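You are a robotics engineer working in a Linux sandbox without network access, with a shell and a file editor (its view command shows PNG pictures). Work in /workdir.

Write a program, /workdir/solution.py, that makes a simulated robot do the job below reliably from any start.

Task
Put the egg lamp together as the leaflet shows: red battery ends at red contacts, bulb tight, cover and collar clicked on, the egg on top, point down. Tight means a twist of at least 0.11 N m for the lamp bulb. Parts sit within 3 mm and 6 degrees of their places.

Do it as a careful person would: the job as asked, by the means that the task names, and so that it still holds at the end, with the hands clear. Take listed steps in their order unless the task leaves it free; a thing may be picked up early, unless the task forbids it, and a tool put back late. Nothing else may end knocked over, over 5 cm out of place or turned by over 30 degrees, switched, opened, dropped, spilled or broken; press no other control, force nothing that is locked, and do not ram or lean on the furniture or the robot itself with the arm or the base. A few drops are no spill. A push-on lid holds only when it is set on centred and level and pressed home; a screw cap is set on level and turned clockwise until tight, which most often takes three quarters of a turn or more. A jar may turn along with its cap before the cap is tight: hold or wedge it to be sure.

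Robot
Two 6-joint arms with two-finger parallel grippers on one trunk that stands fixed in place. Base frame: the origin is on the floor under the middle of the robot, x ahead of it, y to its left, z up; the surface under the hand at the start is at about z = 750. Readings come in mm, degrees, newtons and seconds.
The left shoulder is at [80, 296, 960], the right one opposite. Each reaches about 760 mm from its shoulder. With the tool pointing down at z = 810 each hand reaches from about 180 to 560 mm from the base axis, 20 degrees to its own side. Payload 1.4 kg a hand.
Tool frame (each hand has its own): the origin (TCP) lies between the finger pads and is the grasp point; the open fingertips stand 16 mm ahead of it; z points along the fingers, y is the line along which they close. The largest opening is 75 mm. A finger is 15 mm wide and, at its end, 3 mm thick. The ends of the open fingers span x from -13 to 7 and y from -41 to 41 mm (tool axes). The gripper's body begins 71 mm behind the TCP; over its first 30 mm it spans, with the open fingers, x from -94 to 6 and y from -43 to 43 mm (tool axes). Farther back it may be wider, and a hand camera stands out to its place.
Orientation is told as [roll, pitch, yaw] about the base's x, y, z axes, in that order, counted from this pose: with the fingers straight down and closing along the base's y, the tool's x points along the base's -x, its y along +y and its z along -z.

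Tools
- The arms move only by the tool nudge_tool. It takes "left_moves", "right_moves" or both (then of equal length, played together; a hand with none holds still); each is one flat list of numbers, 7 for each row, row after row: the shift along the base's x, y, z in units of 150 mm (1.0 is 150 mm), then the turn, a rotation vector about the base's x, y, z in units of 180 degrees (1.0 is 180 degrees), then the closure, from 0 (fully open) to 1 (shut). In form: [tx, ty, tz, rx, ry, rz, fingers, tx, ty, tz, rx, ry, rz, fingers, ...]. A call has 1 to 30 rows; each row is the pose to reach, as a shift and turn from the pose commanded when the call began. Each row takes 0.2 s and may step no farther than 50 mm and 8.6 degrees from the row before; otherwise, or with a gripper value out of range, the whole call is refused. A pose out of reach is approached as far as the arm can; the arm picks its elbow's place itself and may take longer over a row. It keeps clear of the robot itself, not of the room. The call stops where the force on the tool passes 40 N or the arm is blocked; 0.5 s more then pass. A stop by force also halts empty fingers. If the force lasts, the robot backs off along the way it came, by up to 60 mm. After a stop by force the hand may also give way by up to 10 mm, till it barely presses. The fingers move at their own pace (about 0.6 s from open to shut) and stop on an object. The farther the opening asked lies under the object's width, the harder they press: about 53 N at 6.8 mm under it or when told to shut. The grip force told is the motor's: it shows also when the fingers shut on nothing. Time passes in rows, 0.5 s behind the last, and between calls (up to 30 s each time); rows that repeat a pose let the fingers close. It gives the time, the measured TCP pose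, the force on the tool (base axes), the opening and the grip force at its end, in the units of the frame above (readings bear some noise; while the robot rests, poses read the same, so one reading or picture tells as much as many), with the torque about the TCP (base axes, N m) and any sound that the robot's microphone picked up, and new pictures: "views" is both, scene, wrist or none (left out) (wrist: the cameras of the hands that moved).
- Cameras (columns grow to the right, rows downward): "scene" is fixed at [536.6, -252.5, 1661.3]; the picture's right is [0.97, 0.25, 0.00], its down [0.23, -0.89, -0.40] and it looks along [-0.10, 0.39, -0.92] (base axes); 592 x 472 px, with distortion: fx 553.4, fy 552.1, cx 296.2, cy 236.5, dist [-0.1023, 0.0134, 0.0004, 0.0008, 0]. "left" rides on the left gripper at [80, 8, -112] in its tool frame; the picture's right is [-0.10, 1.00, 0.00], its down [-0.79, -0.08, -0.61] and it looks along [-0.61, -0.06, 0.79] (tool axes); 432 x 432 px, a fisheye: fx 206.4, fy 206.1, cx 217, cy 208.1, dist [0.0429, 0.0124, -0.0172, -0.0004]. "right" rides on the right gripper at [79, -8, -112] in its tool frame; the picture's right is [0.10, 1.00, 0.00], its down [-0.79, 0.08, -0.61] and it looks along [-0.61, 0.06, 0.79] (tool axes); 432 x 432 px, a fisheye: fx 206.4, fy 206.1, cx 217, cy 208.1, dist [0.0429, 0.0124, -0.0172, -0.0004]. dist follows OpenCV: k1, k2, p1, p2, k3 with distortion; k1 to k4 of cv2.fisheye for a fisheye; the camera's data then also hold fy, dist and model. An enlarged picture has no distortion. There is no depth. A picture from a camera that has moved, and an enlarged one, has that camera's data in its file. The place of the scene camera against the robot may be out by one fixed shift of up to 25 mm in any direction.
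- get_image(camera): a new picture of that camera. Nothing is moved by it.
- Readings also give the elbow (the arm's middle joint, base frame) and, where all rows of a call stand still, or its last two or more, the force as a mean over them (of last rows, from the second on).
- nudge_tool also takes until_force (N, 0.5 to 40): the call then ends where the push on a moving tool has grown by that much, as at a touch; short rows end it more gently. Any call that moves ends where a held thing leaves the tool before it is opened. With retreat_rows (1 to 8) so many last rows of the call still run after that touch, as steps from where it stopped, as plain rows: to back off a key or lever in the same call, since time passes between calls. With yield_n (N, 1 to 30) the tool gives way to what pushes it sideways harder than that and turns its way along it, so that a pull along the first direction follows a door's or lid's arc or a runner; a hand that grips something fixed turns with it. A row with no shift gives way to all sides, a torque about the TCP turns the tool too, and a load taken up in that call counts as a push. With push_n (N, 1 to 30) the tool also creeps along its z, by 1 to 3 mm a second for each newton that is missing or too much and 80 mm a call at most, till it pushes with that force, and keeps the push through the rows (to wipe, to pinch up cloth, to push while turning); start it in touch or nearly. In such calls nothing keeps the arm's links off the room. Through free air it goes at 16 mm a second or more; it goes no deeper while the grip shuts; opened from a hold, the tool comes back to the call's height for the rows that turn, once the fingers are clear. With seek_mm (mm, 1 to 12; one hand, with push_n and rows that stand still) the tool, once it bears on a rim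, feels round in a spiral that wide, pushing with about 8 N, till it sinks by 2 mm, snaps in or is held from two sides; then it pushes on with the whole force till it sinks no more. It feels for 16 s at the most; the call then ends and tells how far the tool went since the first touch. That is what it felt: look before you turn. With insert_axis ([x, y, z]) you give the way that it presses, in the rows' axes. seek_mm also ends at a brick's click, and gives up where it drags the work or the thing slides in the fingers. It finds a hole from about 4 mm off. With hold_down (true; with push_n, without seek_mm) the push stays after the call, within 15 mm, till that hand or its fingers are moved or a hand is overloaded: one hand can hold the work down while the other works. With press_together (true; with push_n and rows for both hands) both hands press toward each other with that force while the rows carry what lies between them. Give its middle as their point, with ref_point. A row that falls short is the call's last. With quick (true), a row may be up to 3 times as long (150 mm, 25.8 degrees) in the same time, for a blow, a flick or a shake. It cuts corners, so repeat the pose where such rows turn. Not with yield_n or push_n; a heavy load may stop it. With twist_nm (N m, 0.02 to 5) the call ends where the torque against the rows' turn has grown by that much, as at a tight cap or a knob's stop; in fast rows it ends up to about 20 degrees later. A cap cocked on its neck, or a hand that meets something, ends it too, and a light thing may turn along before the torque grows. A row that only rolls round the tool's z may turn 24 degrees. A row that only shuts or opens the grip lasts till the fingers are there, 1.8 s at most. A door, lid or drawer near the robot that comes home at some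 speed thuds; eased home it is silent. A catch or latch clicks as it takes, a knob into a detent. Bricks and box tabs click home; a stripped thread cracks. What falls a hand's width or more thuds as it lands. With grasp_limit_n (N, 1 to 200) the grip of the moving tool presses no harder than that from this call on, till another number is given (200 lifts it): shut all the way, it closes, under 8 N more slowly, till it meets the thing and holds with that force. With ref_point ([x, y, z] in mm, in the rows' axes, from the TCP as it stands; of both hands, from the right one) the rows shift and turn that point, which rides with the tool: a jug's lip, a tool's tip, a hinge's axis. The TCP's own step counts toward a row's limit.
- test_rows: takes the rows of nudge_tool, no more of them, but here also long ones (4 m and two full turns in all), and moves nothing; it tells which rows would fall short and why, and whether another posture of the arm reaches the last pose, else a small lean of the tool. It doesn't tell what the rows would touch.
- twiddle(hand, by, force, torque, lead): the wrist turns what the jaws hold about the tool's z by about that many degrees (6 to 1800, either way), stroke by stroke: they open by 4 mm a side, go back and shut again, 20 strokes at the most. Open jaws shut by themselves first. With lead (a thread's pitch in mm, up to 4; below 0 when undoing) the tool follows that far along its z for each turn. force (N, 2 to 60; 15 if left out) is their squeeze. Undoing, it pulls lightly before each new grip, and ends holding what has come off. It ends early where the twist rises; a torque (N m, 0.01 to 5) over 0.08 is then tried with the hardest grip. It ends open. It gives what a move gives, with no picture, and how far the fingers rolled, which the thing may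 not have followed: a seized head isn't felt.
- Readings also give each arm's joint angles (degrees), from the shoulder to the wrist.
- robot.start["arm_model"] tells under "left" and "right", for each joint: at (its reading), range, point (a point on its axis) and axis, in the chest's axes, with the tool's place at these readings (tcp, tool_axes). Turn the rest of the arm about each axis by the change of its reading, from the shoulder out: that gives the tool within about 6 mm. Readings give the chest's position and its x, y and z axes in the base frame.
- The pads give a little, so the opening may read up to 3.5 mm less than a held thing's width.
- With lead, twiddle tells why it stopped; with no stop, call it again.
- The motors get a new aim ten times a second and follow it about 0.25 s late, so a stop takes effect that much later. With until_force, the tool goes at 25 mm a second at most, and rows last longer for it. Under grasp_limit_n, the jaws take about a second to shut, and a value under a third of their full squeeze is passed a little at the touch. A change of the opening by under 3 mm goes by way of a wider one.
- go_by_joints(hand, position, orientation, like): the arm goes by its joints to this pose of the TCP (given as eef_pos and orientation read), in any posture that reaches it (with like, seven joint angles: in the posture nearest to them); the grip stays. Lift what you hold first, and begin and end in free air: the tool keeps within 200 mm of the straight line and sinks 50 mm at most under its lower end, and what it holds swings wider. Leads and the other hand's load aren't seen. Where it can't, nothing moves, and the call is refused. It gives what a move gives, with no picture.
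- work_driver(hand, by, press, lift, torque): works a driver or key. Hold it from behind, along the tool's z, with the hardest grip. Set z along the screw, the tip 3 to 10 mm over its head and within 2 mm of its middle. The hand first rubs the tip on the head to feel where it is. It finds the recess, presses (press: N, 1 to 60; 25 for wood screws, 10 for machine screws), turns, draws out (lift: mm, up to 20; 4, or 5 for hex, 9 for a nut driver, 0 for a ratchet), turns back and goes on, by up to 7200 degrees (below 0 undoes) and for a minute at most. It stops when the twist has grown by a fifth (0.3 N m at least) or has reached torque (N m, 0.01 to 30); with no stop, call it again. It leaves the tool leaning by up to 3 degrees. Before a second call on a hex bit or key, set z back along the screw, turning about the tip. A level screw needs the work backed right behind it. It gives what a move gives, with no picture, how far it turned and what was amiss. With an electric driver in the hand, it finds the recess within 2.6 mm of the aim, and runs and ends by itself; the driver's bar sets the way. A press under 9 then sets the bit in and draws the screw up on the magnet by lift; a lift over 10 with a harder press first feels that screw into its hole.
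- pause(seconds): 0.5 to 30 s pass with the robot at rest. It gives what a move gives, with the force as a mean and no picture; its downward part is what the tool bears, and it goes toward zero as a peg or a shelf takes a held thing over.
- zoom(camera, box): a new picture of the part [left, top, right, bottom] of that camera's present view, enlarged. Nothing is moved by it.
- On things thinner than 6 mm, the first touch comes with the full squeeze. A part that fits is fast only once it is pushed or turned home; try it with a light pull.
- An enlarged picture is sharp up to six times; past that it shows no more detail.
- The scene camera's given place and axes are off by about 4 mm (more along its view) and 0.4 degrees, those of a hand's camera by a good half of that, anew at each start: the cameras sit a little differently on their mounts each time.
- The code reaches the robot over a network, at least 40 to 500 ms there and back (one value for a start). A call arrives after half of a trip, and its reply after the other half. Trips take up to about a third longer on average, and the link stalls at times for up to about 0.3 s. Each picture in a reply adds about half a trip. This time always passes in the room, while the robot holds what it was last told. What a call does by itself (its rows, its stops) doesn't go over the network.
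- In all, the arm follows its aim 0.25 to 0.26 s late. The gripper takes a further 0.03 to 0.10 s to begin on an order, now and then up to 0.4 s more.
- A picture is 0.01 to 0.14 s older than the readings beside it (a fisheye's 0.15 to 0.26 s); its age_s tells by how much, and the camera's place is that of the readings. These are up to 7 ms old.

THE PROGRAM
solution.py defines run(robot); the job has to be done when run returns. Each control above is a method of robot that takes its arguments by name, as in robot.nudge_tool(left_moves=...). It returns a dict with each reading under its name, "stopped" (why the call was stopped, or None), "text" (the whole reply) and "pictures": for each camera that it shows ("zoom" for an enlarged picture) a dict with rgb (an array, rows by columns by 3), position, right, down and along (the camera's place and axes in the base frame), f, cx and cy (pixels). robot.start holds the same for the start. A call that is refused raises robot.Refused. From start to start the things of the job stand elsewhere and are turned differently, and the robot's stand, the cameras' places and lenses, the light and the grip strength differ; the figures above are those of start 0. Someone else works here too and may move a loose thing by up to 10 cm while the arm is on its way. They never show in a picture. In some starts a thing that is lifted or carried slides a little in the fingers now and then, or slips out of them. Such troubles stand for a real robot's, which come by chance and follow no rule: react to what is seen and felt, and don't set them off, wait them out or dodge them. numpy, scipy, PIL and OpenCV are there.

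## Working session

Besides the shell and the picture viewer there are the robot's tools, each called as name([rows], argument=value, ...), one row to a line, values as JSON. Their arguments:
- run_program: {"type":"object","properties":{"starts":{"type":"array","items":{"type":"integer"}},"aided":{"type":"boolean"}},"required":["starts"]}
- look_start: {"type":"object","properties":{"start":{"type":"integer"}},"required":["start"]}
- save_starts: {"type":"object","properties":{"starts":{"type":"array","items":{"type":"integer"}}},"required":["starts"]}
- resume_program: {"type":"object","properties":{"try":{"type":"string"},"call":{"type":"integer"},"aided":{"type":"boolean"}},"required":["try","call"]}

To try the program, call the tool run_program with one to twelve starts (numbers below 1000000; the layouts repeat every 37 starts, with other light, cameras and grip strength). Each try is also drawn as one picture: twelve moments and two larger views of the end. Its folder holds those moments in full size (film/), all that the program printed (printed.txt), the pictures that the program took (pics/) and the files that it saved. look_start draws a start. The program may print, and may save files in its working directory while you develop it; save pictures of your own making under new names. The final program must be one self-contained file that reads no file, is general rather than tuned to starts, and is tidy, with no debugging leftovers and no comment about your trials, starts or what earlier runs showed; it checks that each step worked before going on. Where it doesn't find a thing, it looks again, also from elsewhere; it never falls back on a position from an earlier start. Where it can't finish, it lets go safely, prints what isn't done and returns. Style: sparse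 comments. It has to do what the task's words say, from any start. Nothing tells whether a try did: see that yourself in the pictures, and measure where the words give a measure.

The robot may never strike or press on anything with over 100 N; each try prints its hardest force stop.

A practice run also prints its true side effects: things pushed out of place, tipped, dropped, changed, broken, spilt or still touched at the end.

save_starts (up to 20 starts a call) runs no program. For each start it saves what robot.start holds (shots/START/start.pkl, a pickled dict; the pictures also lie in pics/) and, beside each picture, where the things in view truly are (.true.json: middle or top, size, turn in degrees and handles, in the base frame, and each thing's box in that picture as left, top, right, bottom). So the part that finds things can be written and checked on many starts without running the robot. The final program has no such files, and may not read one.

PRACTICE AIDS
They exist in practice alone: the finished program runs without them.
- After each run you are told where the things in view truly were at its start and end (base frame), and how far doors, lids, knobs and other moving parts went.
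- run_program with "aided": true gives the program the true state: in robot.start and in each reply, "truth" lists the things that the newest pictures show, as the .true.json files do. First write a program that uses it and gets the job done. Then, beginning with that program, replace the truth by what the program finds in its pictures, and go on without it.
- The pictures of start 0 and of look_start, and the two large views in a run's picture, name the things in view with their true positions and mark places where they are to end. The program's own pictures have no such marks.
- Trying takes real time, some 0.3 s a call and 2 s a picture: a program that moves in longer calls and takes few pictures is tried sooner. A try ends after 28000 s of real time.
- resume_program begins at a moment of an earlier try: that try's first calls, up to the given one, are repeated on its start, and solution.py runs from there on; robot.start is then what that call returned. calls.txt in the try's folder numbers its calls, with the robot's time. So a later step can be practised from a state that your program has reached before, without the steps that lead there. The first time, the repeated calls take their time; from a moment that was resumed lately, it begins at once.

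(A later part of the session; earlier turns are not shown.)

```bash
cd /workdir; cat src/j_hands.py src/k_base.py
```

```text
# ---------------------------------------------------------------- handling things

FINGERTIP = np.array([5.0, 0, 16])


def spins_of(thing):
    """The turns about its own axis that leave the thing looking the same."""
    return (0, 180) if thing.name == "cover" else range(0, 360, 5)


def lip_missing(view, chimney):
    """The chimney's ends differ only by the lip inside its top."""
    P, tangent = outline(view, chimney.shape, chimney.T)
    lip = np.hypot(P[:, 0], P[:, 1]) < 20
    return lip.sum() > 20 and edge_offsets(view, *normals(view, chimney.T, P[lip], tangent[lip]), 2.5)[1].mean() < 0.3


def clicked(arm):
    return "snap" in arm.heard or "click" in arm.heard


class Handler(Surveyor):
    """Takes, sets down, presses and turns things."""

    def check_room(self, thing, T, hold, opening):
        if self.clearance(thing, T, hold, opening) < -1:
            raise Trouble("the hand has no room at the %s" % thing.name)

    def take(self, arm, thing, grip, stand):
        """Close the fingers on the thing, following it by sight."""
        self.use(arm)
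        planned, back = thing.T, stand_off(thing, stand.hold)
        arm.opening = stand.opening
        self.travel(arm, backed(thing.T @ stand.hold, back))
        view = arm.zoom(thing.skin())
        if not self.look(arm, thing, view):
            raise Lost(thing)
        if thing.name == "chimney" and angle(thing.T[:3, 2], UP) > 45 and lip_missing(view, thing):
            thing.T = thing.T @ pose(R=ry(180))
        T, moved = thing.T @ stand.hold, difference(thing.T, planned)
        if norm(moved[:3]) > 8 or norm(moved[3:]) > 10 or arm.room(T) < -4:
            raise Trouble("the %s does not lie as expected" % thing.name)
        self.check_room(thing, thing.T, stand.hold, stand.opening)
        arm.slide(*[backed(T, back - 3)] * 2, T, step=5, rest=3)
        if norm(arm.T[:3, 3] - T[:3, 3]) > 7:
            raise Trouble("the fingers do not get round the %s" % thing.name)
        if self.look(arm, thing) and norm((thing.T @ stand.hold - T)[:3, 3]) > 1:
            arm.slide(thing.T @ stand.hold, step=3, rest=2)
        grasp = inv(arm.T) @ thing.T
        arm.close(grip.force)
        arm.grip = grip
        if not arm.holding() or arm.width > grip.width + 4:
            raise Trouble("the fingers missed the %s" % thing.name)
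        arm.load, arm.grasp = thing, shifted(grasp, (0, -apply(grasp, grip.point)[1], 0))

    def release(self, arm, opening):
        thing, hold = arm.load, inv(arm.grasp)
        arm.relax()
        self.put(thing, arm.T @ arm.grasp, thing.doubt(1, 2))
        arm.open(opening)
        arm.slide(backed(arm.aim, stand_off(thing, hold)), step=5, rest=2)

    def pick(self, thing, way):
        arm = way.arm
        self.take(arm, thing, way.grip, way.pick)
        self.mounted.pop(thing, None)
        thing.taken_from.append(thing.T)
        arm.slide(shifted(arm.aim, RISE[thing.name] * UP), step=6, rest=2)
        self.check_load(arm)

    def check_load(self, arm, view=None):
        if not arm.holding():
            raise Lost(arm.load)
        if not self.look_at_load(arm, view) and view:
            self.look_at_load(arm)

    def leaving_stand(self, arm, goal, slant=0):
        hold = inv(stepped(arm.grasp, np.r_[0, 0, 0, 0, slant, 0]))
        return self.best_stand(arm, arm.load, goal, arm.grip, [pose(R=rz(a)) @ hold for a in spins_of(arm.load)])

    def set_down(self, arm, support, place, stand, rise):
        """Lower the held thing by sight to a place in the support's frame."""
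        thing, place = arm.load, place @ stand.hold @ arm.grasp

        def tool(height):
            return shifted(support.T @ place, height * UP) @ inv(arm.grasp)

        def measure():
            view = arm.zoom(np.r_[apply(arm.T @ arm.grasp, thing.shape.skin), support.skin()])
            self.check_load(arm, view)
            if not self.look(arm, support, view) and support is self.base:
                raise Lost(support)
            self.check_room(thing, support.T @ place, inv(arm.grasp), stand.opening)

        self.travel(arm, tool(rise + 4))
        for _ in range(2):
            for height in (rise - 3, rise - 5):
                measure()
                arm.slide(tool(height), step=4, rest=3)
            if self.sink(arm, tool(min(rise - 15, 14)), 4) and self.sink(arm, tool(-2), 6):
                return
            arm.slide(tool(rise + 4), step=5, rest=3)
        raise Trouble("the %s does not go into its place" % thing.name)

    def sink(self, arm, goal, within):
        """Lower the tool to the goal; where a rim holds it up, rub lightly round in a widening spiral."""
        way = [goal]
        for first in range(0, 1350, 150):
            arm.slide(*way, step=3, rest=1)
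            short = arm.T[2, 3] - goal[2, 3]
            if short < within:
                return True
            arc = [shifted(goal, (2 + a / 400) * rz(a)[:, 0]) for a in range(first, first + 180, 30)]
            way = [shifted(T, (short - 1.5) * UP) for T in arc] + arc[-1:]
        return False

    def click_home(self, arm):
        """Press down, harder and harder, until a catch is heard."""
        start = arm.aim
        for depth in (4, 9, 15, 22):
            if clicked(arm):
                break
            arm.slide(shifted(start, -depth * UP), step=2, rest=1)
        return clicked(arm)

    def press(self, arm, part, top, opening):
        """Press a part home on both sides of its middle, with the fingertips under the wrist."""
        self.use(arm)
        R = rz(heading(arm.name, part.T[:3, 3])) @ ry(-11) @ FINGERS_DOWN

        def tool(height):
            return pose(part.T[:3, 3] + (top + height) * UP - R @ FINGERTIP, R)

        arm.opening = opening
        self.travel(arm, tool(30))
        if not self.inspect(arm, part):
            raise Lost(part)
        arm.slide(tool(26), tool(0), step=5, rest=2)
        arm.heard = ""
        heard = self.click_home(arm)
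        arm.slide(tool(30), step=6, rest=3)
        return heard

    def longest_stroke(self, arm, bulb):
        """The hold on the bulb that allows the longest clockwise turn, and that turn."""
        def feasible(T):
            skin = apply(T, hand_shape(48, True).skin)
            return min(arm.room(T), arm.room(backed(T, 45))) > 8 and self.gap(skin, bulb) > 6

        options = []
        for lean in range(0, 31, 5):
            holds = [hold_pose(GRIPS["bulb"][0], lean, -a) for a in range(0, 360, 5)]
            free = [feasible(bulb.T @ hold) for hold in holds]
            for i, hold in enumerate(holds):
                options.append((5 * (free[i:] + free[:i] + [False]).index(False) - 5, lean, hold))
        sweep, _, hold = max(options, key=lambda option: option[0] - 2 * option[1])
        if sweep < 60:
            raise Trouble("the bulb is out of reach")
        return Stand(0, hold, 48), sweep

    def screw(self, arm, bulb):
        """Turn the bulb clockwise, stroke by stroke, until it has twice held against the twist."""
        turned = 0
        while turned < 1500:
            self.mounted[bulb] = pose(SOCKET + UP * self.mounted[bulb][2, 3])
            self.carry_mounted()
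            stand, sweep = self.longest_stroke(arm, bulb)
            self.take(arm, bulb, GRIPS["bulb"][0], stand)
            tight = self.turn(arm, sweep - 20, 0.15) and self.turn(arm, 25, 0.25)
            turned += sweep - 20
            self.release(arm, stand.opening)
            arm.realign()
            if not self.inspect(arm, bulb):
                raise Lost(bulb)
            if tight:
                return
        raise Trouble("the bulb does not come tight")

    def turn(self, arm, by, twist):
        """Turn the held bulb down its thread; True if the twist stopped it."""
        axis, start = pose((arm.aim @ arm.grasp)[:3, 3]), arm.aim
        way = [axis @ pose(-UP * a / 90, rz(-a)) @ inv(axis) @ start for a in np.linspace(0, by, 2 + by // 7)[1:]]
        return "torque" in (arm.slide(*way, step=12, may_stop=True, twist_nm=twist)["stopped"] or "")


# ---------------------------------------------------------------- bringing the base within reach

def leading(checks):
    """How many of the checks pass before the first one fails."""
    return sum(1 for _ in takewhile(bool, checks))


class Mover(Handler):
    """Slides the base over the table to where the right hand can work on it."""

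    def obstacles(self, things):
        """Points, as complex numbers, that the sliding base must keep clear of."""
        points = [P[P[:, 2] < TABLE + 45] for P in (t.skin() for t in things)]
        points += [P + 18 * unit((P - t.T[:3, 3]) * (1, 1, 0)) for P, t in zip(points, things) if t in self.parts]
        points.append(apply(self.table_edge, np.outer(np.arange(-200, 600, 10), [1, 0, 0]) - (0, 8, 0)))
        return np.unique((np.concatenate(points)[:, :2] / 4).round() @ [4, 4j])

    def base_gaps(self, sockets, yaws, obstacles):
        """How far the base would be from the obstacles, with its socket at each of these places."""
        at = sockets[:, :2] @ [1, 1j]
        near = obstacles[abs(obstacles - at.mean()) < 360]
        local = (near - at[:, None]) * np.exp(-1j * np.radians(yaws))[..., None] + SOCKET[0]
        x, y = abs(local.real) - 85, abs(local.imag) - 57.5
        gaps = (np.hypot(np.maximum(x, 0), np.maximum(y, 0)) + np.minimum(np.maximum(x, y), 0)).min(1)
        return np.minimum(gaps, apply(inv(self.table_edge), sockets)[:, 1] - 40)

    def base_cost(self, sockets, yaw):
        bays = sockets + rz(yaw)[:, 0] * (BAY_X - SOCKET[0])
        return ((np.maximum(span("right", sockets) - 435, 0) / 32) ** 2
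                + (np.maximum(span("right", bays) - 450, 0) / 40) ** 2)

    def base_way(self, things):
        """A way among these things that brings the base within easy reach, and what its end costs."""
        start, yaw, obstacles = apply(self.base.T, SOCKET), yaw_of(self.base.T), self.obstacles(things)
        places = lattice(apply(self.board.T, (230, -130, 0)), 170, 10)
        goals = []
        for turn in range(-180, 181, 15):
            gaps = self.base_gaps(places, np.array(yaw + turn), obstacles)
            costs = self.base_cost(places, yaw + turn) + abs(turn) / 60 + span("left", places) / 100
            costs -= np.minimum(gaps, 30) / 12
            goals += [(c, turn, p) for c, p in zip(costs[gaps > 12], places[gaps > 12])]
        first = self.base_gaps(start[None], np.array(yaw), obstacles)[0]
        t = np.linspace(0, 1, 21)
        for cost, turn, goal in sorted(goals, key=lambda g: g[0])[:150:3]:
            ways = []
            for via in lattice((start + goal) / 2, 60, 30):
                for delay, early, late in ((0, 0.4, 1), (0.3, 0, 1), (1, 0.25, 0.75), (2, 0, 0.5)):
                    P = np.outer((1 - t) ** 2, start) + np.outer(2 * t * (1 - t), via) + np.outer(t * t, goal)
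                    yaws = yaw + turn * ramp(t, early, late)
                    spare = (self.base_gaps(P, yaws, obstacles) - np.minimum(first - 1 + 20 * t, 6))[1:].min()
                    ways.append((min(spare, 6) - norm(via - (start + goal) / 2) / 60 - delay, spare, P, yaws))
            _, spare, P, yaws = max(ways, key=lambda w: w[0])
            if spare > 0:
                return cost, [pose(p, rz(a)) @ pose(-SOCKET) for p, a in zip(P, yaws)]
        return math.inf, None

    def base_grips(self):
        """What the base can be held by as it stands, the best hold first."""
        on = [part.name for part in self.mounted]
        return [BOSS_GRIP] * ("bulb" not in on) + HANDLE_GRIPS * (len(self.fixed) > 2) + TAB_GRIPS * (not on)

    def drag_base(self, arm, way, grips, most_lean):
        """Slide the base as far along the way as one grip allows; False if no grip reaches it."""
        def reached(i, tool):
            return min(arm.room(backed(tool, 25)), arm.room(tool)) >= min(4 + i, 10)

        def clear(i, tool, opening):
            return self.gap(apply(tool, hand_shape(opening, True).skin), base, *self.mounted) >= min(1 + i, 8)

        base, options = self.base, []
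        for grip in grips:
            for hold in (hold_pose(grip, lean, spin) for lean in range(0, most_lean + 1, 5) for spin in grip.spins):
                count = leading(reached(i, T @ hold) for i, T in enumerate(way))
                stand = count > len(way) / 4 and self.best_stand(arm, base, base.T, grip, [hold])
                if stand:
                    options.append((stand.cost + 8 * (1 - count / len(way)), grip, stand, count))
        for _, grip, stand, count in sorted(options, key=lambda o: o[0]):
            count = leading(clear(i, T @ stand.hold, stand.opening) for i, T in enumerate(way[:count]))
            if count > len(way) / 4:
                self.take(arm, base, grip, stand)
                arm.slide(*[T @ stand.hold for T in way[1:count]], step=10, rest=2)
                self.release(arm, stand.opening)
                if not self.search(base, [arm.snap()], base.T[:3, 3], 50):
                    raise Lost(base)
                return True
        return False

    def tow_base(self):
        """Pull a far base a little way in by whatever part of it is nearest."""
        start, obstacles = apply(self.base.T, SOCKET), self.obstacles(self.others(self.base, *self.mounted))
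        inward, steps = heading("right", self.base.T[:3, 3]) + 180, np.arange(0, 81, 10)

        def merit(a):
            sockets = start + np.outer(steps, rz(inward + a)[:, 0])
            return min(20, self.base_gaps(sockets, np.array(yaw_of(self.base.T)), obstacles)[2:].min()) - abs(a) / 8

        pull = rz(inward + max(range(-50, 51, 10), key=merit))[:, 0]
        way = [shifted(self.base.T, pull * d) for d in steps]
        if not any(self.drag_base(arm, way, self.base_grips(), 55) for arm in (self.right, self.left)):
            raise Trouble("the base is out of reach")
```

```bash
cd /workdir; cat src/l_job.py; cat mk.sh ev.sh lg.sh; ls exp
```

```text
# ---------------------------------------------------------------- the job

HOMES = {"cover": pose((BAY_X, 0, 54.5)), "bulb": pose(SOCKET + 64 * UP), "chimney": pose(SOCKET + 67 * UP),
         "lens": pose(SOCKET + 106 * UP), "collar": pose(SOCKET + 117.5 * UP), "egg": pose(SOCKET + 147 * UP)}
BULB_TIGHT = pose(SOCKET + 58 * UP)
SEEN_WITHIN = {"battery": (9, 7, 11), "bulb": (4, 4, 12), "chimney": (4, 4, 9), "egg": (3, 4, 4.5)}
PRESSED_AT = {"cover": (7.3, 52), "collar": (11, 43)}


class Job(Mover):
    """Puts the lamp together."""

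    workplace = None

    def draw_base_near(self):
        """Slide the base to where the right hand reaches it well, unless it still stands there."""
        def cost_at(T):
            return self.base_cost(apply(T, [SOCKET]), yaw_of(T))[0]

        def distance_from(way, part):
            return min(self.base.shape.bounds.distance(apply(inv(T), part.skin())).min() for T in way)

        if self.workplace is not None and cost_at(self.base.T) < cost_at(self.workplace) * 1.3 + 4:
            return
        for _ in range(8):
            best, clear_way = self.base_way(self.others(self.base, *self.parts))
            if clear_way is None or cost_at(self.base.T) < cost_at(clear_way[-1]) * 1.2 + 1.5:
                break
            for arm in self.laden():
                self.lay_aside(arm)
            cost, way = self.base_way(self.others(self.base, *self.mounted))
            if cost > best + 2.5:
                part = min(self.loose(), key=lambda p: distance_from(clear_way, p))
                if self.move_aside(part, clear_way[-1] @ dict(self.steps())[part]):
                    continue
            if way is None or norm(difference(way[-1], self.base.T)) < 25:
                break
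            if not self.drag_base(self.right, way, self.base_grips()[:1], 35):
                self.tow_base()
        self.workplace = self.base.T

    def laden(self):
        return [arm for arm in (self.right, self.left) if arm.load]

    def resting_places(self, part):
        """Free places on the board, in its frame, where the part can be left for a while."""
        def free(T):
            skin = apply(self.board.T @ T, part.shape.skin)
            return self.gap(skin[skin[:, 2] > TABLE + 13], part, self.board) > 12

        fittings = self.board.shape.skin[self.board.shape.skin[:, 2] > BOARD_TOP + 1]
        spots = [p for p in lattice((0, 0, BOARD_TOP), 170, 15) if abs(p[0]) < 85 and abs(p[1]) < 115]
        spots.sort(key=lambda p: span("right", apply(self.board.T, p)))
        places = list(filter(free, [pose(EGG_RING + 40 * UP)] * (part.name == "egg")))
        for rest in part.kind.rests[part.name == "egg":2]:
            for R, height in rest[::1 + len(rest) // 7]:
                found = []
                for T in (pose(p + height * UP, R) for p in spots):
                    if len(found) < (5 if len(rest) == 1 else 3) and all(norm((T - F)[:3, 3]) > 35 for F in found):
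                        if part.shape.bounds.distance(apply(inv(T), fittings)).min() > 3 and free(T):
                            found.append(T)
                places += found
        return places

    def lay_aside(self, arm, *preferred):
        choices = (preferred, self.resting_places(arm.load), [inv(self.board.T) @ arm.load.taken_from[-1]])
        for slant, places in product((0, -5, 5, -10, 10), choices):
            options = [(self.leaving_stand(arm, self.board.T @ place, slant), place) for place in places]
            if any(stand for stand, _ in options):
                stand, place = min(options, key=lambda option: option[0].cost if option[0] else math.inf)
                self.use(arm)
                self.set_down(arm, self.board, place, stand, 17)
                return self.release(arm, stand.opening)
        raise Trouble("there is no place to leave the %s" % arm.load.name)

    def move_aside(self, part, goal, bound=90.0):
        """Begin the best way to the goal over one or two resting places, unless it costs more than the bound."""
        def toll(T):
            tried = [norm((T - old)[:3, 3]) < 10 and T[:3, 2] @ old[:3, 2] > 0.9 for old in part.taken_from + [part.T]]
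            return 5 + 6 * (abs(T[2, 2] - goal[2, 2]) > 0.5) + 10 * sum(tried)

        here, there, best = self.ways_to_hold(part, part.T), self.ways_to_hold(part, goal), None
        places = self.resting_places(part)
        stops = [(toll(self.board.T @ place), self.ways_to_hold(part, self.board.T @ place)) for place in places]
        last_stops = [(cost + transfer(ways, there).cost, ways) for cost, ways in stops] + [(0, there)]
        for place, (cost, ways) in zip(places, stops):
            first = transfer(here, ways)
            cost += first.cost + min(transfer(ways, onward).cost + rest for rest, onward in last_stops)
            if cost < bound:
                bound, best = cost, (first, place)
        if best:
            self.pick(part, best[0])
            self.lay_aside(best[0].arm, best[1])
        return bool(best)

    def make_room(self, part):
        """Move the nearest loose neighbour of a part away from it."""
        gaps = {p: p.shape.distance(apply(inv(p.T), part.skin())).min() for p in self.loose() if p is not part}
        neighbour = min(gaps, key=gaps.get, default=None)
        if neighbour is None or gaps[neighbour] > 60:
            return False
        return self.move_aside(neighbour, self.base.T @ dict(self.steps())[neighbour])

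    def fetch(self, part, home):
        """Take the part up in a grip in which it can be left at its home; returns the arm and its stand there."""
        for _ in range(5):
            for arm in self.laden():
                stand = arm.load is part and self.leaving_stand(arm, self.base.T @ home)
                if stand:
                    return arm, stand
                self.lay_aside(arm)
            direct = transfer(self.ways_to_hold(part, part.T), self.ways_to_hold(part, self.base.T @ home))
            if direct.cost > 6 and self.move_aside(part, self.base.T @ home, min(direct.cost, 90)):
                continue
            if direct.arm:
                self.pick(part, direct)
            elif not self.make_room(part):
                break
        raise Trouble("no hand can bring the %s to its place" % part.name, part)

    def sits(self, part, home):
        """Whether the part was last seen in its place, as nearly as a picture can tell."""
        if part not in self.mounted:
            return False
        seen, (sideways, high, lean) = self.mounted[part], SEEN_WITHIN.get(part.name, (4, 4, 5))
        off = seen[:3, 3] - home[:3, 3]
        lowest = -9 if part.name == "bulb" else -4
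        return norm(off[:2]) < sideways and lowest < off[2] < high and angle(seen[:3, 2], home[:3, 2]) < lean

    def mount(self, part, home):
        fast = part.name not in PRESSED_AT
        if not self.sits(part, home):
            self.draw_base_near()
            arm, stand = self.fetch(part, home)
            self.use(arm)
            arm.heard = ""
            self.set_down(arm, self.base, home, stand, RISE[part.name])
            fast = fast or self.click_home(arm)
            self.release(arm, stand.opening)
            self.mounted[part] = inv(self.base.T) @ part.T
            if not (self.inspect(arm, part) and self.sits(part, home)) and not self.look_again(part):
                raise Lost(part)
            if not self.sits(part, home):
                raise Trouble("the %s does not sit right" % part.name)
        if not fast and not self.press(self.right, part, *PRESSED_AT[part.name]):
            raise Trouble("the %s does not click" % part.name)
        if part.name == "bulb":
            home = BULB_TIGHT
            self.screw(self.right, part)
            if not self.sits(part, home):
                raise Trouble("the bulb sticks before it is home")
        self.mounted[part] = home
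        self.fixed.append(part)

    def free_hands(self):
        """Get the hands clear of whatever they touch; returns the things that they no longer hold."""
        dropped = []
        for arm in (self.right, self.left):
            arm.relax()
            if arm.load:
                arm.play([arm.command], 3)
                arm.load.T = arm.T @ arm.grasp
            if arm.load and (arm.load not in self.loose() or not arm.holding()):
                dropped, arm.load = dropped + [arm.load], None
            if not arm.load and not arm.opening:
                arm.open(arm.width + 12)
            if self.gap(apply(arm.T, self.skin_of(arm)), arm.load) < 8:
                arm.slide(shifted(arm.T, 30 * UP) if arm.load else backed(arm.T, 35), step=5, rest=2)
            arm.realign()
        return dropped

    def recover(self, trouble):
        dropped = self.free_hands()
        for part, home in self.steps():
            if part in dropped and norm((self.base.T @ home - part.T)[:2, 3]) < 30:
                self.mounted.setdefault(part, home)  # it may have fallen into its place: look there first
        for thing in dict.fromkeys(trouble.to_seek + dropped):
            if thing not in (self.left.load, self.right.load):
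                self.refind(thing)

    def steps(self):
        named = {part.name: part for part in self.parts}
        bays = [pose((BAY_X, bay * BAY_Y, 43), ry(math.copysign(90, red))) for bay, red in self.redness.items()]
        batteries = [part for part in self.parts if part.name == "battery"]
        return list(zip(batteries, bays)) + [(named[name], home) for name, home in HOMES.items()]

    def persist(self, action, *arguments):
        trouble = None
        for _ in range(7):
            try:
                if trouble:
                    self.recover(trouble)
                return action(*arguments)
            except Trouble as new:
                trouble = new
        raise trouble

    def work(self):
        self.persist(self.survey)
        self.persist(self.draw_base_near)
        for part, home in self.steps():
            self.persist(self.take_stock)
            self.persist(self.mount, part, home)

    def withdraw(self):
        for arm in self.laden():
            self.lay_aside(arm)
        for arm in (self.right, self.left):
            self.park(arm)


def run(robot):
    job = Job(robot)
    try:
        job.work()
        print("The lamp is put together.")
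    except Trouble as trouble:
        missing = [part.name for part, _ in job.steps() if part not in job.fixed]
        print("Not put in place: %s (%s)." % (", ".join(missing), trouble))
    try:
        if len(job.fixed) < len(job.parts):
            job.persist(job.free_hands)
        job.persist(job.withdraw)
    except Trouble as trouble:
        print("The hands are not clear: %s." % trouble)
#!/bin/sh
# mk.sh [exp] [statefile] -> solution.py with harness ; mk.sh final -> clean
cd /workdir
if [ "$1" = final ]; then cat src/*.py > solution.py; else cat src/*.py exp/harness.py ${1:+exp/$1.py} > solution.py; fi
[ -n "$2" ] && python3 -c "import base64,zlib;print('STATE=',base64.b64encode(zlib.compress(open('$2','rb').read())))" >> solution.py
python3 -m py_compile solution.py
#!/bin/sh
# ev.sh run [pattern]: the main events
grep -E "${2:-TAKE|SET|CHECK |TROUBLE|FINAL|heard|way}" runs/$(echo $1 | sed 's/_/_start/')/out.txt | sed -E 's/ +/ /g; s/np.float64//g; s/ t[0-9]+\/[0-9]+ .*(heard.*)/ \1/; s/\[ /[/g; s/ \]/]/g; s/\.0([],)])/\1/g; s/array//' | cut -c1-${3:-130}
#!/bin/sh
# lg.sh run from to
awk -v a=$2 -v b=$3 '{n=$1+0; if(n>0)c=n} c>=a && c<=b' runs/$(echo $1 | sed 's/_/_start/')/out.txt | sed -E 's/ +/ /g; s/\[ /[/g; s/ \]/]/g; s/ t[0-9]+\/[0-9]+//; s/np.float64//g; s/\. / /g; s/\.\]/]/g; s/\.0,/,/g; s/\.0\]/]/g' | cut -c1-${4:-200}
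common.py
e1.py
e10.py
e11.py
e12.py
e2.py
e3.py
e4.py
e5.py
e6.py
e7.py
e8.py
e9.py
harness.py
```

```bash
cd /workdir; ./lg.sh 020_58 92 117 260; echo ------; ./ev.sh 020_67 "fingers|register|TROUBLE|board" 200 | head -60
```

```text
 92 load True [0.9] d[0.1 0 -0 0.1 0 0] in hand [8.7 -0.1 26.3] [-29.3 0.3 -49.3] |err [3.3 -9 1.3] tilt 0.3 true [523, -87, 834] t1 y-148.0
 92 sight left base True [0.72, 0.72, 0.72] d[0.3 -1.4 0.5 -0.1 -0 0.1] |err [3.8 -8.9 0.5] tilt 0.0 true [485, -111, 774] t0 y-148.0
93 l 1 at [508.1 -82.1 860.7] q [42 60 42 40 83 -15] lag [1.6 0.6 2 0.3 -0.1 -0.3] F [-2.5, 1.6, -0.8] w 11.1 60.2 
94 l 5 at [507 -83.3 850.8] q [42 59 45 37 83 -15] lag [0.4 -0.5 5.3 -0.3 -0.1 -0.1] F [-2.5, 2.8, 3.9] w 11.1 60.1 
95 l 9 at [506.2 -83.4 851] q [42 58 47 35 82 -15] lag [1.5 -1.8 5.8 -0.7 -0.4 -0.1] F [1.3, 0.2, 7.1] w 11.1 60.1 
96 l 9 at [507.2 -84.9 847.3] q [42 60 44 37 83 -15] lag [-0.7 0.1 1.7 0 0.1 -0.1] F [-0.2, -0.5, 0.5] w 11.1 60.1 
 96 RUB cover 4 True 2
97 l 6 at [507.8 -85.1 840.3] q [42 59 48 34 82 -15] lag [0.9 -2.2 11.1 -0.8 -0.5 -0.1] F [-0.2, -0.7, 13.5] w 11.1 60.2 
98 l 13 at [506.7 -85.2 840.3] q [42 59 49 32 82 -15] lag [1.8 -3.4 11.4 -1 -0.7 -0.2] F [-2.2, 3.4, 8.8] w 11.1 60.3 
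99 l 13 at [507.2 -85.7 833.3] q [42 61 47 34 83 -15] lag [-0.8 -0.7 3.8 -0.3 -0 -0.2] F [-0.9, 1.3, 6.2] w 11.1 60.0 
 99 RUB cover 6 True 2
 99 SET cover at [-40.8 3.1 56.2] want [-42 0 54.5]
100 l 3 at [507.3 -85.3 832.6] q [42 60 47 34 83 -15] lag [-0.8 -0.2 7.1 -0.3 -0 -0.2] F [-2.9, 2.4, 8.8] w 11.1 60.0 
101 l 3 at [506.8 -85.4 831] q [42 60 47 33 83 -15] lag [-1.3 -0.2 10.5 -0.3 -0 -0.2] F [-5.2, 4.4, 12.1] w 11.1 60.1 
102 l 4 at [506.9 -84.7 829.4] q [42 60 48 33 82 -15] lag [-1.2 0.6 14.9 -0.4 0 -0.3] F [-3.9, 5.7, 19.3] w 11.1 60.2 
103 l 4 at [506.2 -84.9 826.8] q [42 60 49 32 82 -15] lag [-2.1 0.5 19.3 -0.5 0 -0.5] F [-7.4, 8.4, 24.7] w 11.1 60.1 
104 l 5 at [506.3 -85.1 832.4] q [42 59 49 32 82 -15] lag [0 0 5.8 -0.3 -0.3 -0.2] F [-2.5, 3, 5.7] w 11.1 60.0 
105 l 1 at [506.2 -85.8 830] q [42 60 49 32 82 -15] lag [-0.1 -0.8 3.3 -0.1 -0.2 -0.3] F [-2.2, 3.6, 0] w 30.1 0.1 heard: snap
106 l 7 at [495.9 -70.8 850.1] q [41 54 55 33 82 -15] lag [-1.6 0.4 -3.6 0.3 0.5 0] F [1.9, -1.4, 0.1] w 30.1 0.1 
 107 sight left base True [0.88, 0.88, 0.76] d[-0.6 4 0.3 -0.1 -0.2 -0.8] |err [2.8 -5.2 0.5] tilt 0.0 true [485, -111, 774] t0 y-148.0
 107 sight left cover True [0.89] d[-0.5 3.9 -0 0.2 0.2 1.7] |err [1.8 -4.7 1.4] tilt 0.7 true [521, -89, 804] t0 y-147.0
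 107 CHECK cover [-41.9 -1.2 55.4] [-0.4 -0.6 57.3] TRUE [([-42.2, 0.4, 54], 0, 1.0)]
108 l 30 at [248.1 449.3 971.5] q [-30 -3 108 70 90 -50] lag [-0.1 0 -0.6 -0.2 -0.1 0.2] F [1.1, 0, -0.1] w 30.1 0.1 
109 r 20 at [510.2 -82.9 860.9] q [24 65 31 73 90 -4] lag [0.3 0.2 1.5 0.2 0.1 0] F [-1.4, -0.9, -0.4] w 51.8 0.0 
 110 sight right base True [0.97] d[-2.5 4.9 -0.5 0 -0.1 -0.2] |err [0.4 -1.7 0.5] tilt 0.0 true [485, -111, 774] t0 y-148.0
 110 sight right cover True [0.81, 0.81, 0.54] d[0.4 -1.1 -0.4 0.4 0 0.2] |err [-0.1 -1.8 1] tilt 0.3 true [521, -89, 804] t0 y-147.0
 110 CHECK cover [-41.7 -0 55] [-0.2 -0.2 57.3] TRUE [([-42.2, 0.4, 54], 0, 1.0)]
111 r 8 at [506.3 -81.1 830.5] q [25 64 41 65 90 -3] lag [-1.7 -0.9 1.5 0 0.6 0.2] F [2.5, 0.9, 3.3] w 51.8 0.1 
112 r 3 at [506.3 -81.7 829.8] q [25 64 41 65 90 -3] lag [-1.8 -1.5 4.8 0 0.6 0.1] F [2.2, 1.5, 7.1] w 51.8 0.1 
113 r 3 at [506.1 -81.8 828.1] q [25 63 42 64 90 -3] lag [-2 -1.5 8.1 0 0.6 0.1] F [-3.9, -0.8, 11.1] w 51.8 0.1 
114 r 4 at [505.6 -81.6 827.3] q [25 63 43 64 90 -3] lag [-2.5 -1.3 13.3 -0 0.5 0.1] F [-0.5, 0, 18.7] w 51.8 0.0 
115 r 4 at [504.7 -81.9 825.2] q [25 63 44 63 90 -3] lag [-3.4 -1.7 18.3 -0 0.5 0.2] F [-2, -0.8, 25.2] w 51.8 0.1 
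116 r 9 at [509 -80.3 858.9] q [25 65 32 72 90 -3] lag [1 -0.1 -0 0.2 0.1 0.1] F [-1.5, 0.3, -0.9] w 51.8 0.1 
 116 TROUBLE the cover does not click
------
 3 sight scene board True [0.82, 0.82, 0.82] d[0. 0. -0.1 0.1 -0. 0.] |err [0. -0. 0.] tilt 0.0 true [417, 191, 765] t0 y-46.0
 9 fingers left True [0.89] d[-1.4 -0.4 -0.1 0. 0. -0.]
 9 sight left board True [0.77, 0.77, 0.42] d[-2.9 -2.3 1.4 -1.6 -1. 0.9] |err [-0. 0. 0.] tilt 0.0 true [417, 191, 765] t0 y-46.0
 9 register True nofit [0.4 0.1 0.1 0.7 1.7 -3.5 0.3 13.8 3.5 0. 0. 0. 0. 0. -0.]
 9 sight left board True [0.79, 0.79, 0.79] d[0.3 -2.4 0.1 0.4 0. 0.3] |err [0. 0. 0.] tilt 0.0 true [417, 191, 765] t0 y-46.0
 9 register True nofit [0.2 -0.1 0.1 1. 1.4 -3.9 1.5 15. 2. -0.3 0.4 -0.1 0. -0. -0.]
 9 sight left board True [0.82, 0.82, 0.82] d[1.9 0.4 0.6 -0.1 -0.3 0.2] |err [0. 0. 0.] tilt 0.0 true [417, 191, 765] t0 y-46.0
 9 register True nofit [0.1 -0.1 1.1 -0.1 1.4 -4.1 0.4 14.4 5.9 -0.2 -0.2 -0.3 0. 0.1 -0.1]
 11 sight left board True [0.73, 0.73, 0.73] d[0.5 -1. 0.4 -0.1 0. -0.2] |err [-0. -0. 0.] tilt 0.0 true [417, 191, 765] t0 y-46.0
 11 register True nofit [-0. -0.1 1.1 0. 1.5 -4.1 1.3 13.8 6.4 -0.1 0.2 -0.1 0.1 0. 0.1]
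 13 sight left board True [0.79, 0.79, 0.79] d[-0.3 -0.7 -0.1 0.3 0.3 -0.1] |err [0. 0. 0.] tilt 0.0 true [417, 191, 765] t0 y-46.0
 13 register True nofit [-0.1 -0.3 1.2 -0. 1.5 -4.1 1.5 13.5 5.9 0.1 0.4 0.1 -0. -0.1 0.1]
 21 fingers right True [0.83] d[-1.2 0.8 0. 0.1 0. -0.]
 21 sight right board True [0.66, 0.66, 0.66] d[-9.1 -12.9 10.1 2.8 1.3 0.1] |err [-0. -0. 0.] tilt 0.0 true [417, 191, 765] t0 y-46.0
 21 register True nofit [0. -5.8 3.3 -3.9 2.9 5.9 -91.1 -48.9 -48.8 -0.2 -0.1 -0.1 0. -0.1 -0.]
 21 sight right board False [0.65, 0.55, 0.55] d[5.2 2.6 -1.7 1.9 -0.2 1.9] |err [-0. -0. 0.] tilt 0.0 true [417, 191, 765] t0 y-46.0
 21 register False nofit [0. -5.8 3.3 -3.9 2.9 5.9 -91.1 -48.9 -48.8 -0. -0. -0. 0. -0. -0.]
 21 sight right board False [0.67, 0.67, 0.55] d[-0.1 -1.6 10.4 1.5 -0.1 -0.9] |err [-0. -0. 0.] tilt 0.0 true [417, 191, 765] t0 y-46.0
 21 register False nofit [0. -5.8 3.3 -3.9 2.9 5.9 -91.1 -48.9 -48.8 -0. -0. -0. 0. -0. -0.]
 23 sight right board False [0.61, 0.53, 0.46] d[0.3 1.3 -3.2 -0.5 -1.3 -1.2] |err [-0. -0. 0.] tilt 0.0 true [417, 191, 765] t0 y-46.0
 23 register False nofit [0. -5.8 3.3 -3.9 2.9 5.9 -91.1 -48.9 -48.8 -0. -0. -0. 0. -0. -0.]
 25 sight right board False [0.59, 0.43, 0.41] d[-2.4 -2.8 -0.7 0.8 -1.1 -1.] |err [-0. -0. 0.] tilt 0.0 true [417, 191, 765] t0 y-46.0
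 25 register False nofit [0. -5.8 3.3 -3.9 2.9 5.9 -91.1 -48.9 -48.8 -0. -0. -0. 0. -0. -0.]
 27 sight right board False [0.61, 0.46, 0.45] d[4. -0. -0.2 1.7 0.1 -1.] |err [-0. -0. 0.] tilt 0.0 true [417, 191, 765] t0 y-46.0
 27 register False nofit [0. -5.8 3.3 -3.9 2.9 5.9 -91.1 -48.9 -48.8 -0. -0. -0. 0. -0. -0.]
 29 sight right board False [0.66, 0.65, 0.64] d[-2.9 -11.2 10.5 1.1 0.1 -1.] |err [-0. -0. 0.] tilt 0.0 true [417, 191, 765] t0 y-46.0
 29 register False nofit [0. -5.8 3.3 -3.9 2.9 5.9 -91.1 -48.9 -48.8 -0. -0. -0. 0. -0. -0.]
 31 sight right board False [0.66, 0.57, 0.55] d[4.2 1.3 -2.4 1.7 0.3 2.] |err [-0. -0. 0.] tilt 0.0 true [417, 191, 765] t0 y-46.0
 31 register False nofit [0. -5.8 3.3 -3.9 2.9 5.9 -91.1 -48.9 -48.8 -0. -0. -0. 0. -0. -0.]
 31 TROUBLE the right hand's camera does not find the board
 41 fingers left True [0.89] d[-1.3 -0.4 -0.1 0. 0. -0.]
 41 sight left board True [0.77, 0.77, 0.77] d[-1.1 0.6 -0.5 -0.2 0. -0.1] |err [-0. 0. 0.] tilt 0.0 true [417, 191, 765] t0 y-46.0
 41 register True nofit [-0. -0.3 1.5 -0.3 1.5 -4. 1.6 13.8 6.8 0.4 -0.3 0.2 -0. -0.1 0.1]
 41 sight left board True [0.77, 0.77, 0.77] d[0.8 -1.2 0.5 0. -0. 0.1] |err [0. -0. 0.] tilt 0.0 true [417, 191, 765] t0 y-46.0
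 41 register True nofit [0. -0.3 1.3 -0.1 1.5 -4.1 1.3 14.1 6.1 -0.3 0.5 -0.3 0.1 0. -0.]
 41 sight left board True [0.81, 0.81, 0.81] d[1.3 -0.1 0.4 -0.1 -0.3 0.2] |err [0. 0. 0.] tilt 0.0 true [417, 191, 765] t0 y-46.0
 41 register True nofit [-0. -0.3 1.3 -0.2 1.5 -4.1 1.1 14. 6.4 -0.5 0.1 -0.4 0. 0.2 -0.1]
 43 sight left board True [0.73, 0.73, 0.73] d[-0. -0.4 0.6 -0.2 0. -0.1] |err [0. -0. 0.] tilt 0.0 true [417, 191, 765] t0 y-46.0
 43 register True nofit [-0.1 -0.3 1.4 -0.1 1.5 -4.1 1.4 13.8 6.3 -0. 0.1 -0.3 0.1 0. 0.]
 45 sight left board True [0.79, 0.79, 0.79] d[-0.5 5.4 -0.1 -5.6 0.2 -0.] |err [-0. 0. 0.] tilt 0.0 true [417, 191, 765] t0 y-46.0
 45 register True nofit [0. -0.4 1.4 -0.2 1.5 -4.1 1.6 14.1 6.2 0.2 0.4 0.1 -0. -0.1 0.1]
 53 fingers right True [0.86] d[-1.2 0.8 0.1 0.1 0. -0.]
 53 sight right board True [0.74, 0.74, 0.66] d[7.9 9.3 -8.6 1. 1.9 0.1] |err [-0. 0. 0.] tilt 0.0 true [417, 191, 765] t0 y-46.0
 53 register True nofit [-0. -6.1 3.4 -3.8 3.1 5.9 -92.3 -47.1 -50.6 -0.1 -0. -0.1 -0. -0. -0.]
 53 sight right board False [0.64, 0.52, 0.5] d[2. -0.3 -2. 1.2 -0.1 1.8] |err [-0. 0. 0.] tilt 0.0 true [417, 191, 765] t0 y-46.0
 53 register False nofit [-0. -6.1 3.4 -3.8 3.1 5.9 -92.3 -47.1 -50.6 -0. -0. -0. -0. -0. -0.]
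 53 sight right board False [0.77, 0.48, 0.29] d[5.5 -6.7 -7.6 6.4 -0.1 2.1] |err [-0. 0. 0.] tilt 0.0 true [417, 191, 765] t0 y-46.0
 53 register False nofit [-0. -6.1 3.4 -3.8 3.1 5.9 -92.3 -47.1 -50.6 -0. -0. -0. -0. -0. -0.]
 55 sight right board False [0.63, 0.63, 0.43] d[-0.7 -5.4 10.2 -0.7 -1.5 -1.4] |err [-0. 0. 0.] tilt 0.0 true [417, 191, 765] t0 y-46.0
 55 register False nofit [-0. -6.1 3.4 -3.8 3.1 5.9 -92.3 -47.1 -50.6 -0. -0. -0. -0. -0. -0.]
 57 sight right board False [0.59, 0.43, 0.42] d[-3. -1.8 -1. 0.7 -1.2 -1.1] |err [-0. 0. 0.] tilt 0.0 true [417, 191, 765] t0 y-46.0
 57 register False nofit [-0. -6.1 3.4 -3.8 3.1 5.9 -92.3 -47.1 -50.6 -0. -0. -0. -0. -0. -0.]
 59 sight right board False [0.62, 0.48, 0.46] d[-1.4 -0.3 -1. 1.8 0.1 -1.2] |err [-0. 0. 0.] tilt 0.0 true [417, 191, 765] t0 y-46.0
 59 register False nofit [-0. -6.1 3.4 -3.8 3.1 5.9 -92.3 -47.1 -50.6 -0. -0. -0. -0. -0. -0.]
 61 sight right board False [0.66, 0.64, 0.63] d[3. 2.6 -4.4 0.8 -0.3 1.8] |err [-0. 0. 0.] tilt 0.0 true [417, 191, 765] t0 y-46.0
 61 register False nofit [-0. -6.1 3.4 -3.8 3.1 5.9 -92.3 -47.1 -50.6 -0. -0. -0. -0. -0. -0.]
 63 sight right board False [0.64, 0.57, 0.55] d[5.6 3.1 -2.5 1.4 0.5 2.2] |err [-0. 0. 0.] tilt 0.0 true [417, 191, 765] t0 y-46.0
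 63 register False nofit [-0. -6.1 3.4 -3.8 3.1 5.9 -92.3 -47.1 -50.6 -0. -0. -0. -0. -0. -0.]
 63 TROUBLE the right hand's camera does not find the board
 73 fingers left True [0.89] d[-1.3 -0.4 -0.1 0. 0. -0.]
```

```bash
cd /workdir; ./ev.sh 020_133 "TAKE|SET|CHECK |TROUBLE|FINAL|heard|way|REFIND|RUB" 170; cat exp/harness.py | head -220
```

```text
 way 24.4 (([587.4, -144.6]), 77, 137)
 way 26.8 (([597.4, -154.6]), 77, 137)
 26 TAKE base right 2 cost 3.8 lean 45 tilt 45 20
 way 23.9 (([584.1, -137.9]), 86, 131)
 way 28.9 (([604.1, -157.9]), 86, 131)
 36 TAKE egg left 45 cost 1.2 lean 30 tilt 30 63
38 heard: thud
 51 SET egg at [80.8 -99.9 39.8] want [80. -100. 40.]
 way 24.4 (([585.3, -137.7]), 86, 131)
 way 24.4 (([585.3, -137.7]), 86, 131)
 53 TAKE base right 2 cost 1.1 lean 25 tilt 25 20
 way 23.9 (([586.8, -146.4]), 89, 134)
 way 23.9 (([586.8, -146.4]), 89, 134)
 64 TAKE base right 47 cost 1.2 lean 30 tilt 30 65
 way 23.4 (([586.7, -146.5]), 118, 133)
 76 REFIND bulb [0.9, 0.84, 0.84] d[-2.5 1.7 -0. -0.3 -1.1 0.] |err [-35.1 -44.8 13.3] tilt 0.2 true [474, 84, 772] t72 y75.0
 82 TAKE battery right 26 cost 1.6 lean 100 tilt 14 44
 85 TROUBLE the battery does not lie as expected
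 88 TAKE battery right 26 cost 2.0 lean 100 tilt 14 44
 104 SET battery at [-42.2 23. 42.3] want [-42. 22. 43.]
 107 CHECK battery [-42.2 20.7 41.7] [-57.3 0.6 0.3] TRUE [([-42, 21.2, 43], 9, -180)]
 109 TAKE battery right 26 cost 7.8 lean 80 tilt 22 33
 112 TROUBLE the hand has no room at the battery
 115 TAKE battery right 26 cost 10.4 lean 80 tilt 23 44
 122 TROUBLE there is no place to leave the battery
 126 TROUBLE there is no place to leave the battery
 129 TROUBLE there is no place to leave the battery
 132 TROUBLE there is no place to leave the battery
 136 TROUBLE there is no place to leave the battery
 144 TROUBLE there is no place to leave the battery
 147 TROUBLE there is no place to leave the battery
 151 TROUBLE there is no place to leave the battery
 154 TROUBLE there is no place to leave the battery
 158 TROUBLE there is no place to leave the battery
 161 TROUBLE there is no place to leave the battery


import pickle, time, builtins, traceback
np.set_printoptions(precision=1,suppress=True,linewidth=220)
_lf=open(globals().get('OUT','out.txt'),'w');_t0=time.time();DRAW=globals().get('DRAW')
def wrap(a,period=360.0):return (a+period/2)%period-period/2
def log(*a): builtins.print(*a,file=_lf,flush=True)
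class Rec:
    def __init__(s,robot):
        global RB;RB=s
        s.robot=robot;s.log=[];s.Refused=robot.Refused;s.start=robot.start;s.truth={};s.n=-1;s.job=None
        s.add('start',{},robot.start);s.board=s.truth.get('board')
    def add(s,name,kw,r):
        s.n+=1
        d={k:v for k,v in r.items() if k!='pictures'}
        d['pictures']={c:{k:(v if k!='rgb' else cv2.imencode('.png',np.asarray(v,np.uint8))[1]) for k,v in p.items()} for c,p in r.get('pictures',{}).items()}
        if DRAW is None:
            with open('log.pkl','ab') as f:pickle.dump((name,kw,d),f)
        new={}
        for t in r.get('truth') or []: new.setdefault({'white duck egg':'egg','boiled egg':'x'}.get(t['name'],t['name'].split()[-1]),[]).append(t)
        if r.get('pictures'): s.truth.update(new)
    def __getattr__(s,name):
        def f(**kw):
            r=getattr(s.robot,name)(**kw);s.add(name,kw,r)
            if name in('twiddle','pause'): log(s.n,name,kw,extra(r))
            return r
        return f
def extra(r):
    return ' | '.join(l for l in r['text'].split('\n') if not l.startswith(('left_','right_','chest','clock','left joints','right joints')) and l.strip())
def told(th,T=None):
    "believed minus true centre, true tilt and yaw"
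    J=RB.job;T=th.T if T is None else T
    if not RB.board or th.name not in RB.truth or T is None or J.board.T is None:return ''
    b=RB.board[0];A=pose(b['centre'][:2]+[750],rz(b['yaw']))@inv(J.board.T);T=A@T
    p=T[:3,3]+UP*{'base':24.5,'board':15,'scale':9}.get(th.name,0);t=min(RB.truth[th.name],key=lambda t:norm(p-t['centre']))
    return f"|err {p-t['centre']} tilt {angle(T[:3,2],UP):.1f} true {t['centre']} t{t['tilt']} y{t['yaw']}"
def patch(cls,name,after):
    old=getattr(cls,name)
    def f(*a,**k):
        r=old(*a,**k);after(r,*a,**k);return r
    setattr(cls,name,f)
_refine=refine;FITS=[]
def refine(views,shape,T,doubt,slack,screens=(),expected=None):
    f=_refine(views,shape,T,doubt,slack,screens,expected);FITS.append((f,views,shape,screens,T if expected is None else expected,[(v.T,v.screens) for v in views]));return f
def fits(tag):
    if not FITS:return 'nofit'
    f,views,shape,screens,T,st=max(FITS,key=lambda f:f[0].score);sc=sorted((round(g[0].score,2) for g in FITS),reverse=True)[:3];FITS.clear()
    if DRAW is None and len(views)==1 and tag.split()[0] in('sight','load'):
        names={id(k.shape):n for n,k in KINDS.items()};J=RB.job;arm=min((J.left,J.right),key=lambda a:norm(a.camera()[:3,3]-st[0][0][:3,3]));mem=getattr(shape,'members',[(shape,0)])
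        with open('fits.pkl','ab') as o:pickle.dump(dict(n=RB.n,tag=tag+f' {f.score:.2f}',name=names[id(mem[0][0])],members=[(names[id(s)],X) for s,X in mem[1:]],T=f.T,prior=T,cam=st[0][0],hand=(arm.width,st[0][1][0][1]) if st[0][1] else None,arm=arm.name,screens=[(names[id(s)],X) for s,X in screens]),o)
    if DRAW: DRAW(RB.n,tag+f' {f.score:.2f}',views,st,shape,f.T,screens)
    return f'{sc} d{difference(f.T,T)}'
def on_play(r,arm,readings,rest=0,may_stop=False,**k):
    log(RB.n,f"t{r['clock']:.0f}/{time.time()-_t0:.0f}",arm.name[0],len(readings),'at',arm.T[:3,3],'q',arm.joints_for(arm.T).round().astype(int),'lag',difference(arm.reading,readings[-1]),'F',r[arm.name+'_wrist_force'],'w',arm.width,r[arm.name+'_gripper_force'],k or '',extra(r)[:300])
patch(Arm,'play',on_play)
patch(Watcher,'sight',lambda r,s,eye,view,th,*a,**k:log('  ',RB.n,'sight',eye.name,th.name,r,fits('sight '+th.name),told(th)))
patch(Watcher,'search',lambda r,s,th,*a,**k:log('  ',RB.n,'search',th.name,r,fits('search '+th.name),told(th)))
patch(Watcher,'look_at_load',lambda r,s,arm,*a,**k:log('  ',RB.n,'load',r,fits('load'),'in hand',arm.grasp[:3,3],(arm.grasp[:3,2]*57.3),told(arm.load) if arm.load else ''))
patch(Watcher,'align_fingers',lambda r,s,arm,*a:log('  ',RB.n,'fingers',arm.name,r,fits('fingers')))
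patch(Watcher,'find_table_edge',lambda r,s,*a:log('  ',RB.n,'edge',fits('edge'),yaw_of(s.table_edge),s.table_edge[:2,3].sum()))
patch(Watcher,'register',lambda r,s,arm,v:log('  ',RB.n,'register',r,fits('reg'),arm.errors))
def before(cls,name,g):
    old=getattr(cls,name)
    def f(*a,**k):g(*a,**k);return old(*a,**k)
    setattr(cls,name,f)
before(Handler,'take',lambda s,arm,th,g,st:log('  ',RB.n,'TAKE',th.name,arm.name,g.width,'cost %.1f'%st.cost,'lean',round(tilt_of(st.hold)),'tilt',round(tilt_of(th.T@st.hold)),st.opening))
before(Job,'recover',lambda s,t:log('  ',RB.n,'TROUBLE',t))
patch(Handler,'set_down',lambda r,s,arm,sup,place,*a,**k:log('  ',RB.n,'SET',arm.load.name,'at',(inv(sup.T)@arm.T@arm.grasp)[:3,3],'want',place[:3,3]))
patch(Surveyor,'inspect',lambda r,s,arm,part,*a,**k:log('  ',RB.n,'CHECK',part.name,s.mounted[part][:3,3],s.mounted[part][:3,2]*57.3,'TRUE',truerel(part)))
patch(Mover,'base_way',lambda r,s,*a:log('   way',round(r[0],1),r[1] and (r[1][-1][:2,3],round(yaw_of(r[1][0])),round(yaw_of(r[1][-1])))))
before(Surveyor,'refind',lambda s,th:log('  ',RB.n,'REFIND',th.name,fits('stock'),told(th)))
patch(Surveyor,'take_stock',lambda r,s:(log('  ',RB.n,'stock',[round(f[0].score,2) for f in FITS]),FITS.clear()))
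patch(Handler,'longest_stroke',lambda r,s,*a:log('   stroke',r[1]))
before(Handler,'sink',lambda s,*a:setattr(s,'n0',RB.n))
patch(Handler,'sink',lambda r,s,arm,g,w:RB.n-s.n0>1 and log('  ',RB.n,'RUB',arm.load.name,w,r,RB.n-s.n0-1))
def truerel(th):
    if 'base' not in RB.truth or th.name not in RB.truth:return ''
    b=RB.truth['base'][0];B=inv(pose(b['centre'][:2]+[750],rz(b['yaw'])))
    return [(apply(B,t['centre']).round(1).tolist(),t['tilt'],wrap(t['yaw']-b['yaw'])) for t in RB.truth[th.name] if norm(apply(B,t['centre']))<200]
def members(j): return [j.scene,j.left,j.right,j.board,j.base,j.scale]+j.parts
def checkpoint(j,tag):
    M=members(j);ix=M.index
    st=dict(P=j.belief.P,slots={ix(m):v for m,v in j.belief.slots.items()},mounted={ix(m):v for m,v in j.mounted.items()},
        fixed=[ix(m) for m in j.fixed],job={k:v for k,v in vars(j).items() if k in('redness','table_edge','workplace')},board=RB.board,
        lens={c:{**{k:v for k,v in p.items() if k!='rgb'},'shape':np.shape(p['rgb'])} for c,p in RB.first['pictures'].items()},
        M=[{k:v for k,v in vars(m).items() if k in('T','errors','opening','command','given_mount','mount','last_seen_from')} for m in M])
    log('CHECKPOINT',tag,RB.n)
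    if DRAW is None:pickle.dump(st,open(f'state_{RB.n}.pkl','wb'))
def start_job(rb):
    "a fresh job, or the saved one when resuming"
    if 'STATE' not in globals():
        rb.first=rb.start;return Job(rb),False
    import base64,zlib
    st=pickle.loads(zlib.decompress(base64.b64decode(STATE)))
    rb.first=rb.start={**rb.start,'pictures':{c:{**p,'rgb':np.zeros(p['shape'],np.uint8)} for c,p in st['lens'].items()}};rb.board=st['board']
    j=Job(rb);M=members(j);j.belief.P=st['P'];j.belief.slots={M[i]:v for i,v in st['slots'].items()};j.mounted={M[i]:v for i,v in st['mounted'].items()}
    vars(j).update(st['job']);j.fixed=[M[i] for i in st['fixed']]
    for m,d in zip(M,st['M']):vars(m).update(d)
    for arm in (j.left,j.right):
        if norm(difference(arm.command,arm.reading))>8: arm.opening=75.;arm.realign()
    return j,True
_init=Watcher.__init__
def _i(s,*a):RB.job=s;_init(s,*a)
Watcher.__init__=_i
_run=globals().get('run')
def run(robot):
    rb=Rec(robot)
    try: (globals().get('experiment') or _run)(rb)
    except Exception: log(traceback.format_exc());builtins.print(traceback.format_exc().split('\n')[-2][:150])
    log('END',RB.n,round(time.time()-_t0))
```

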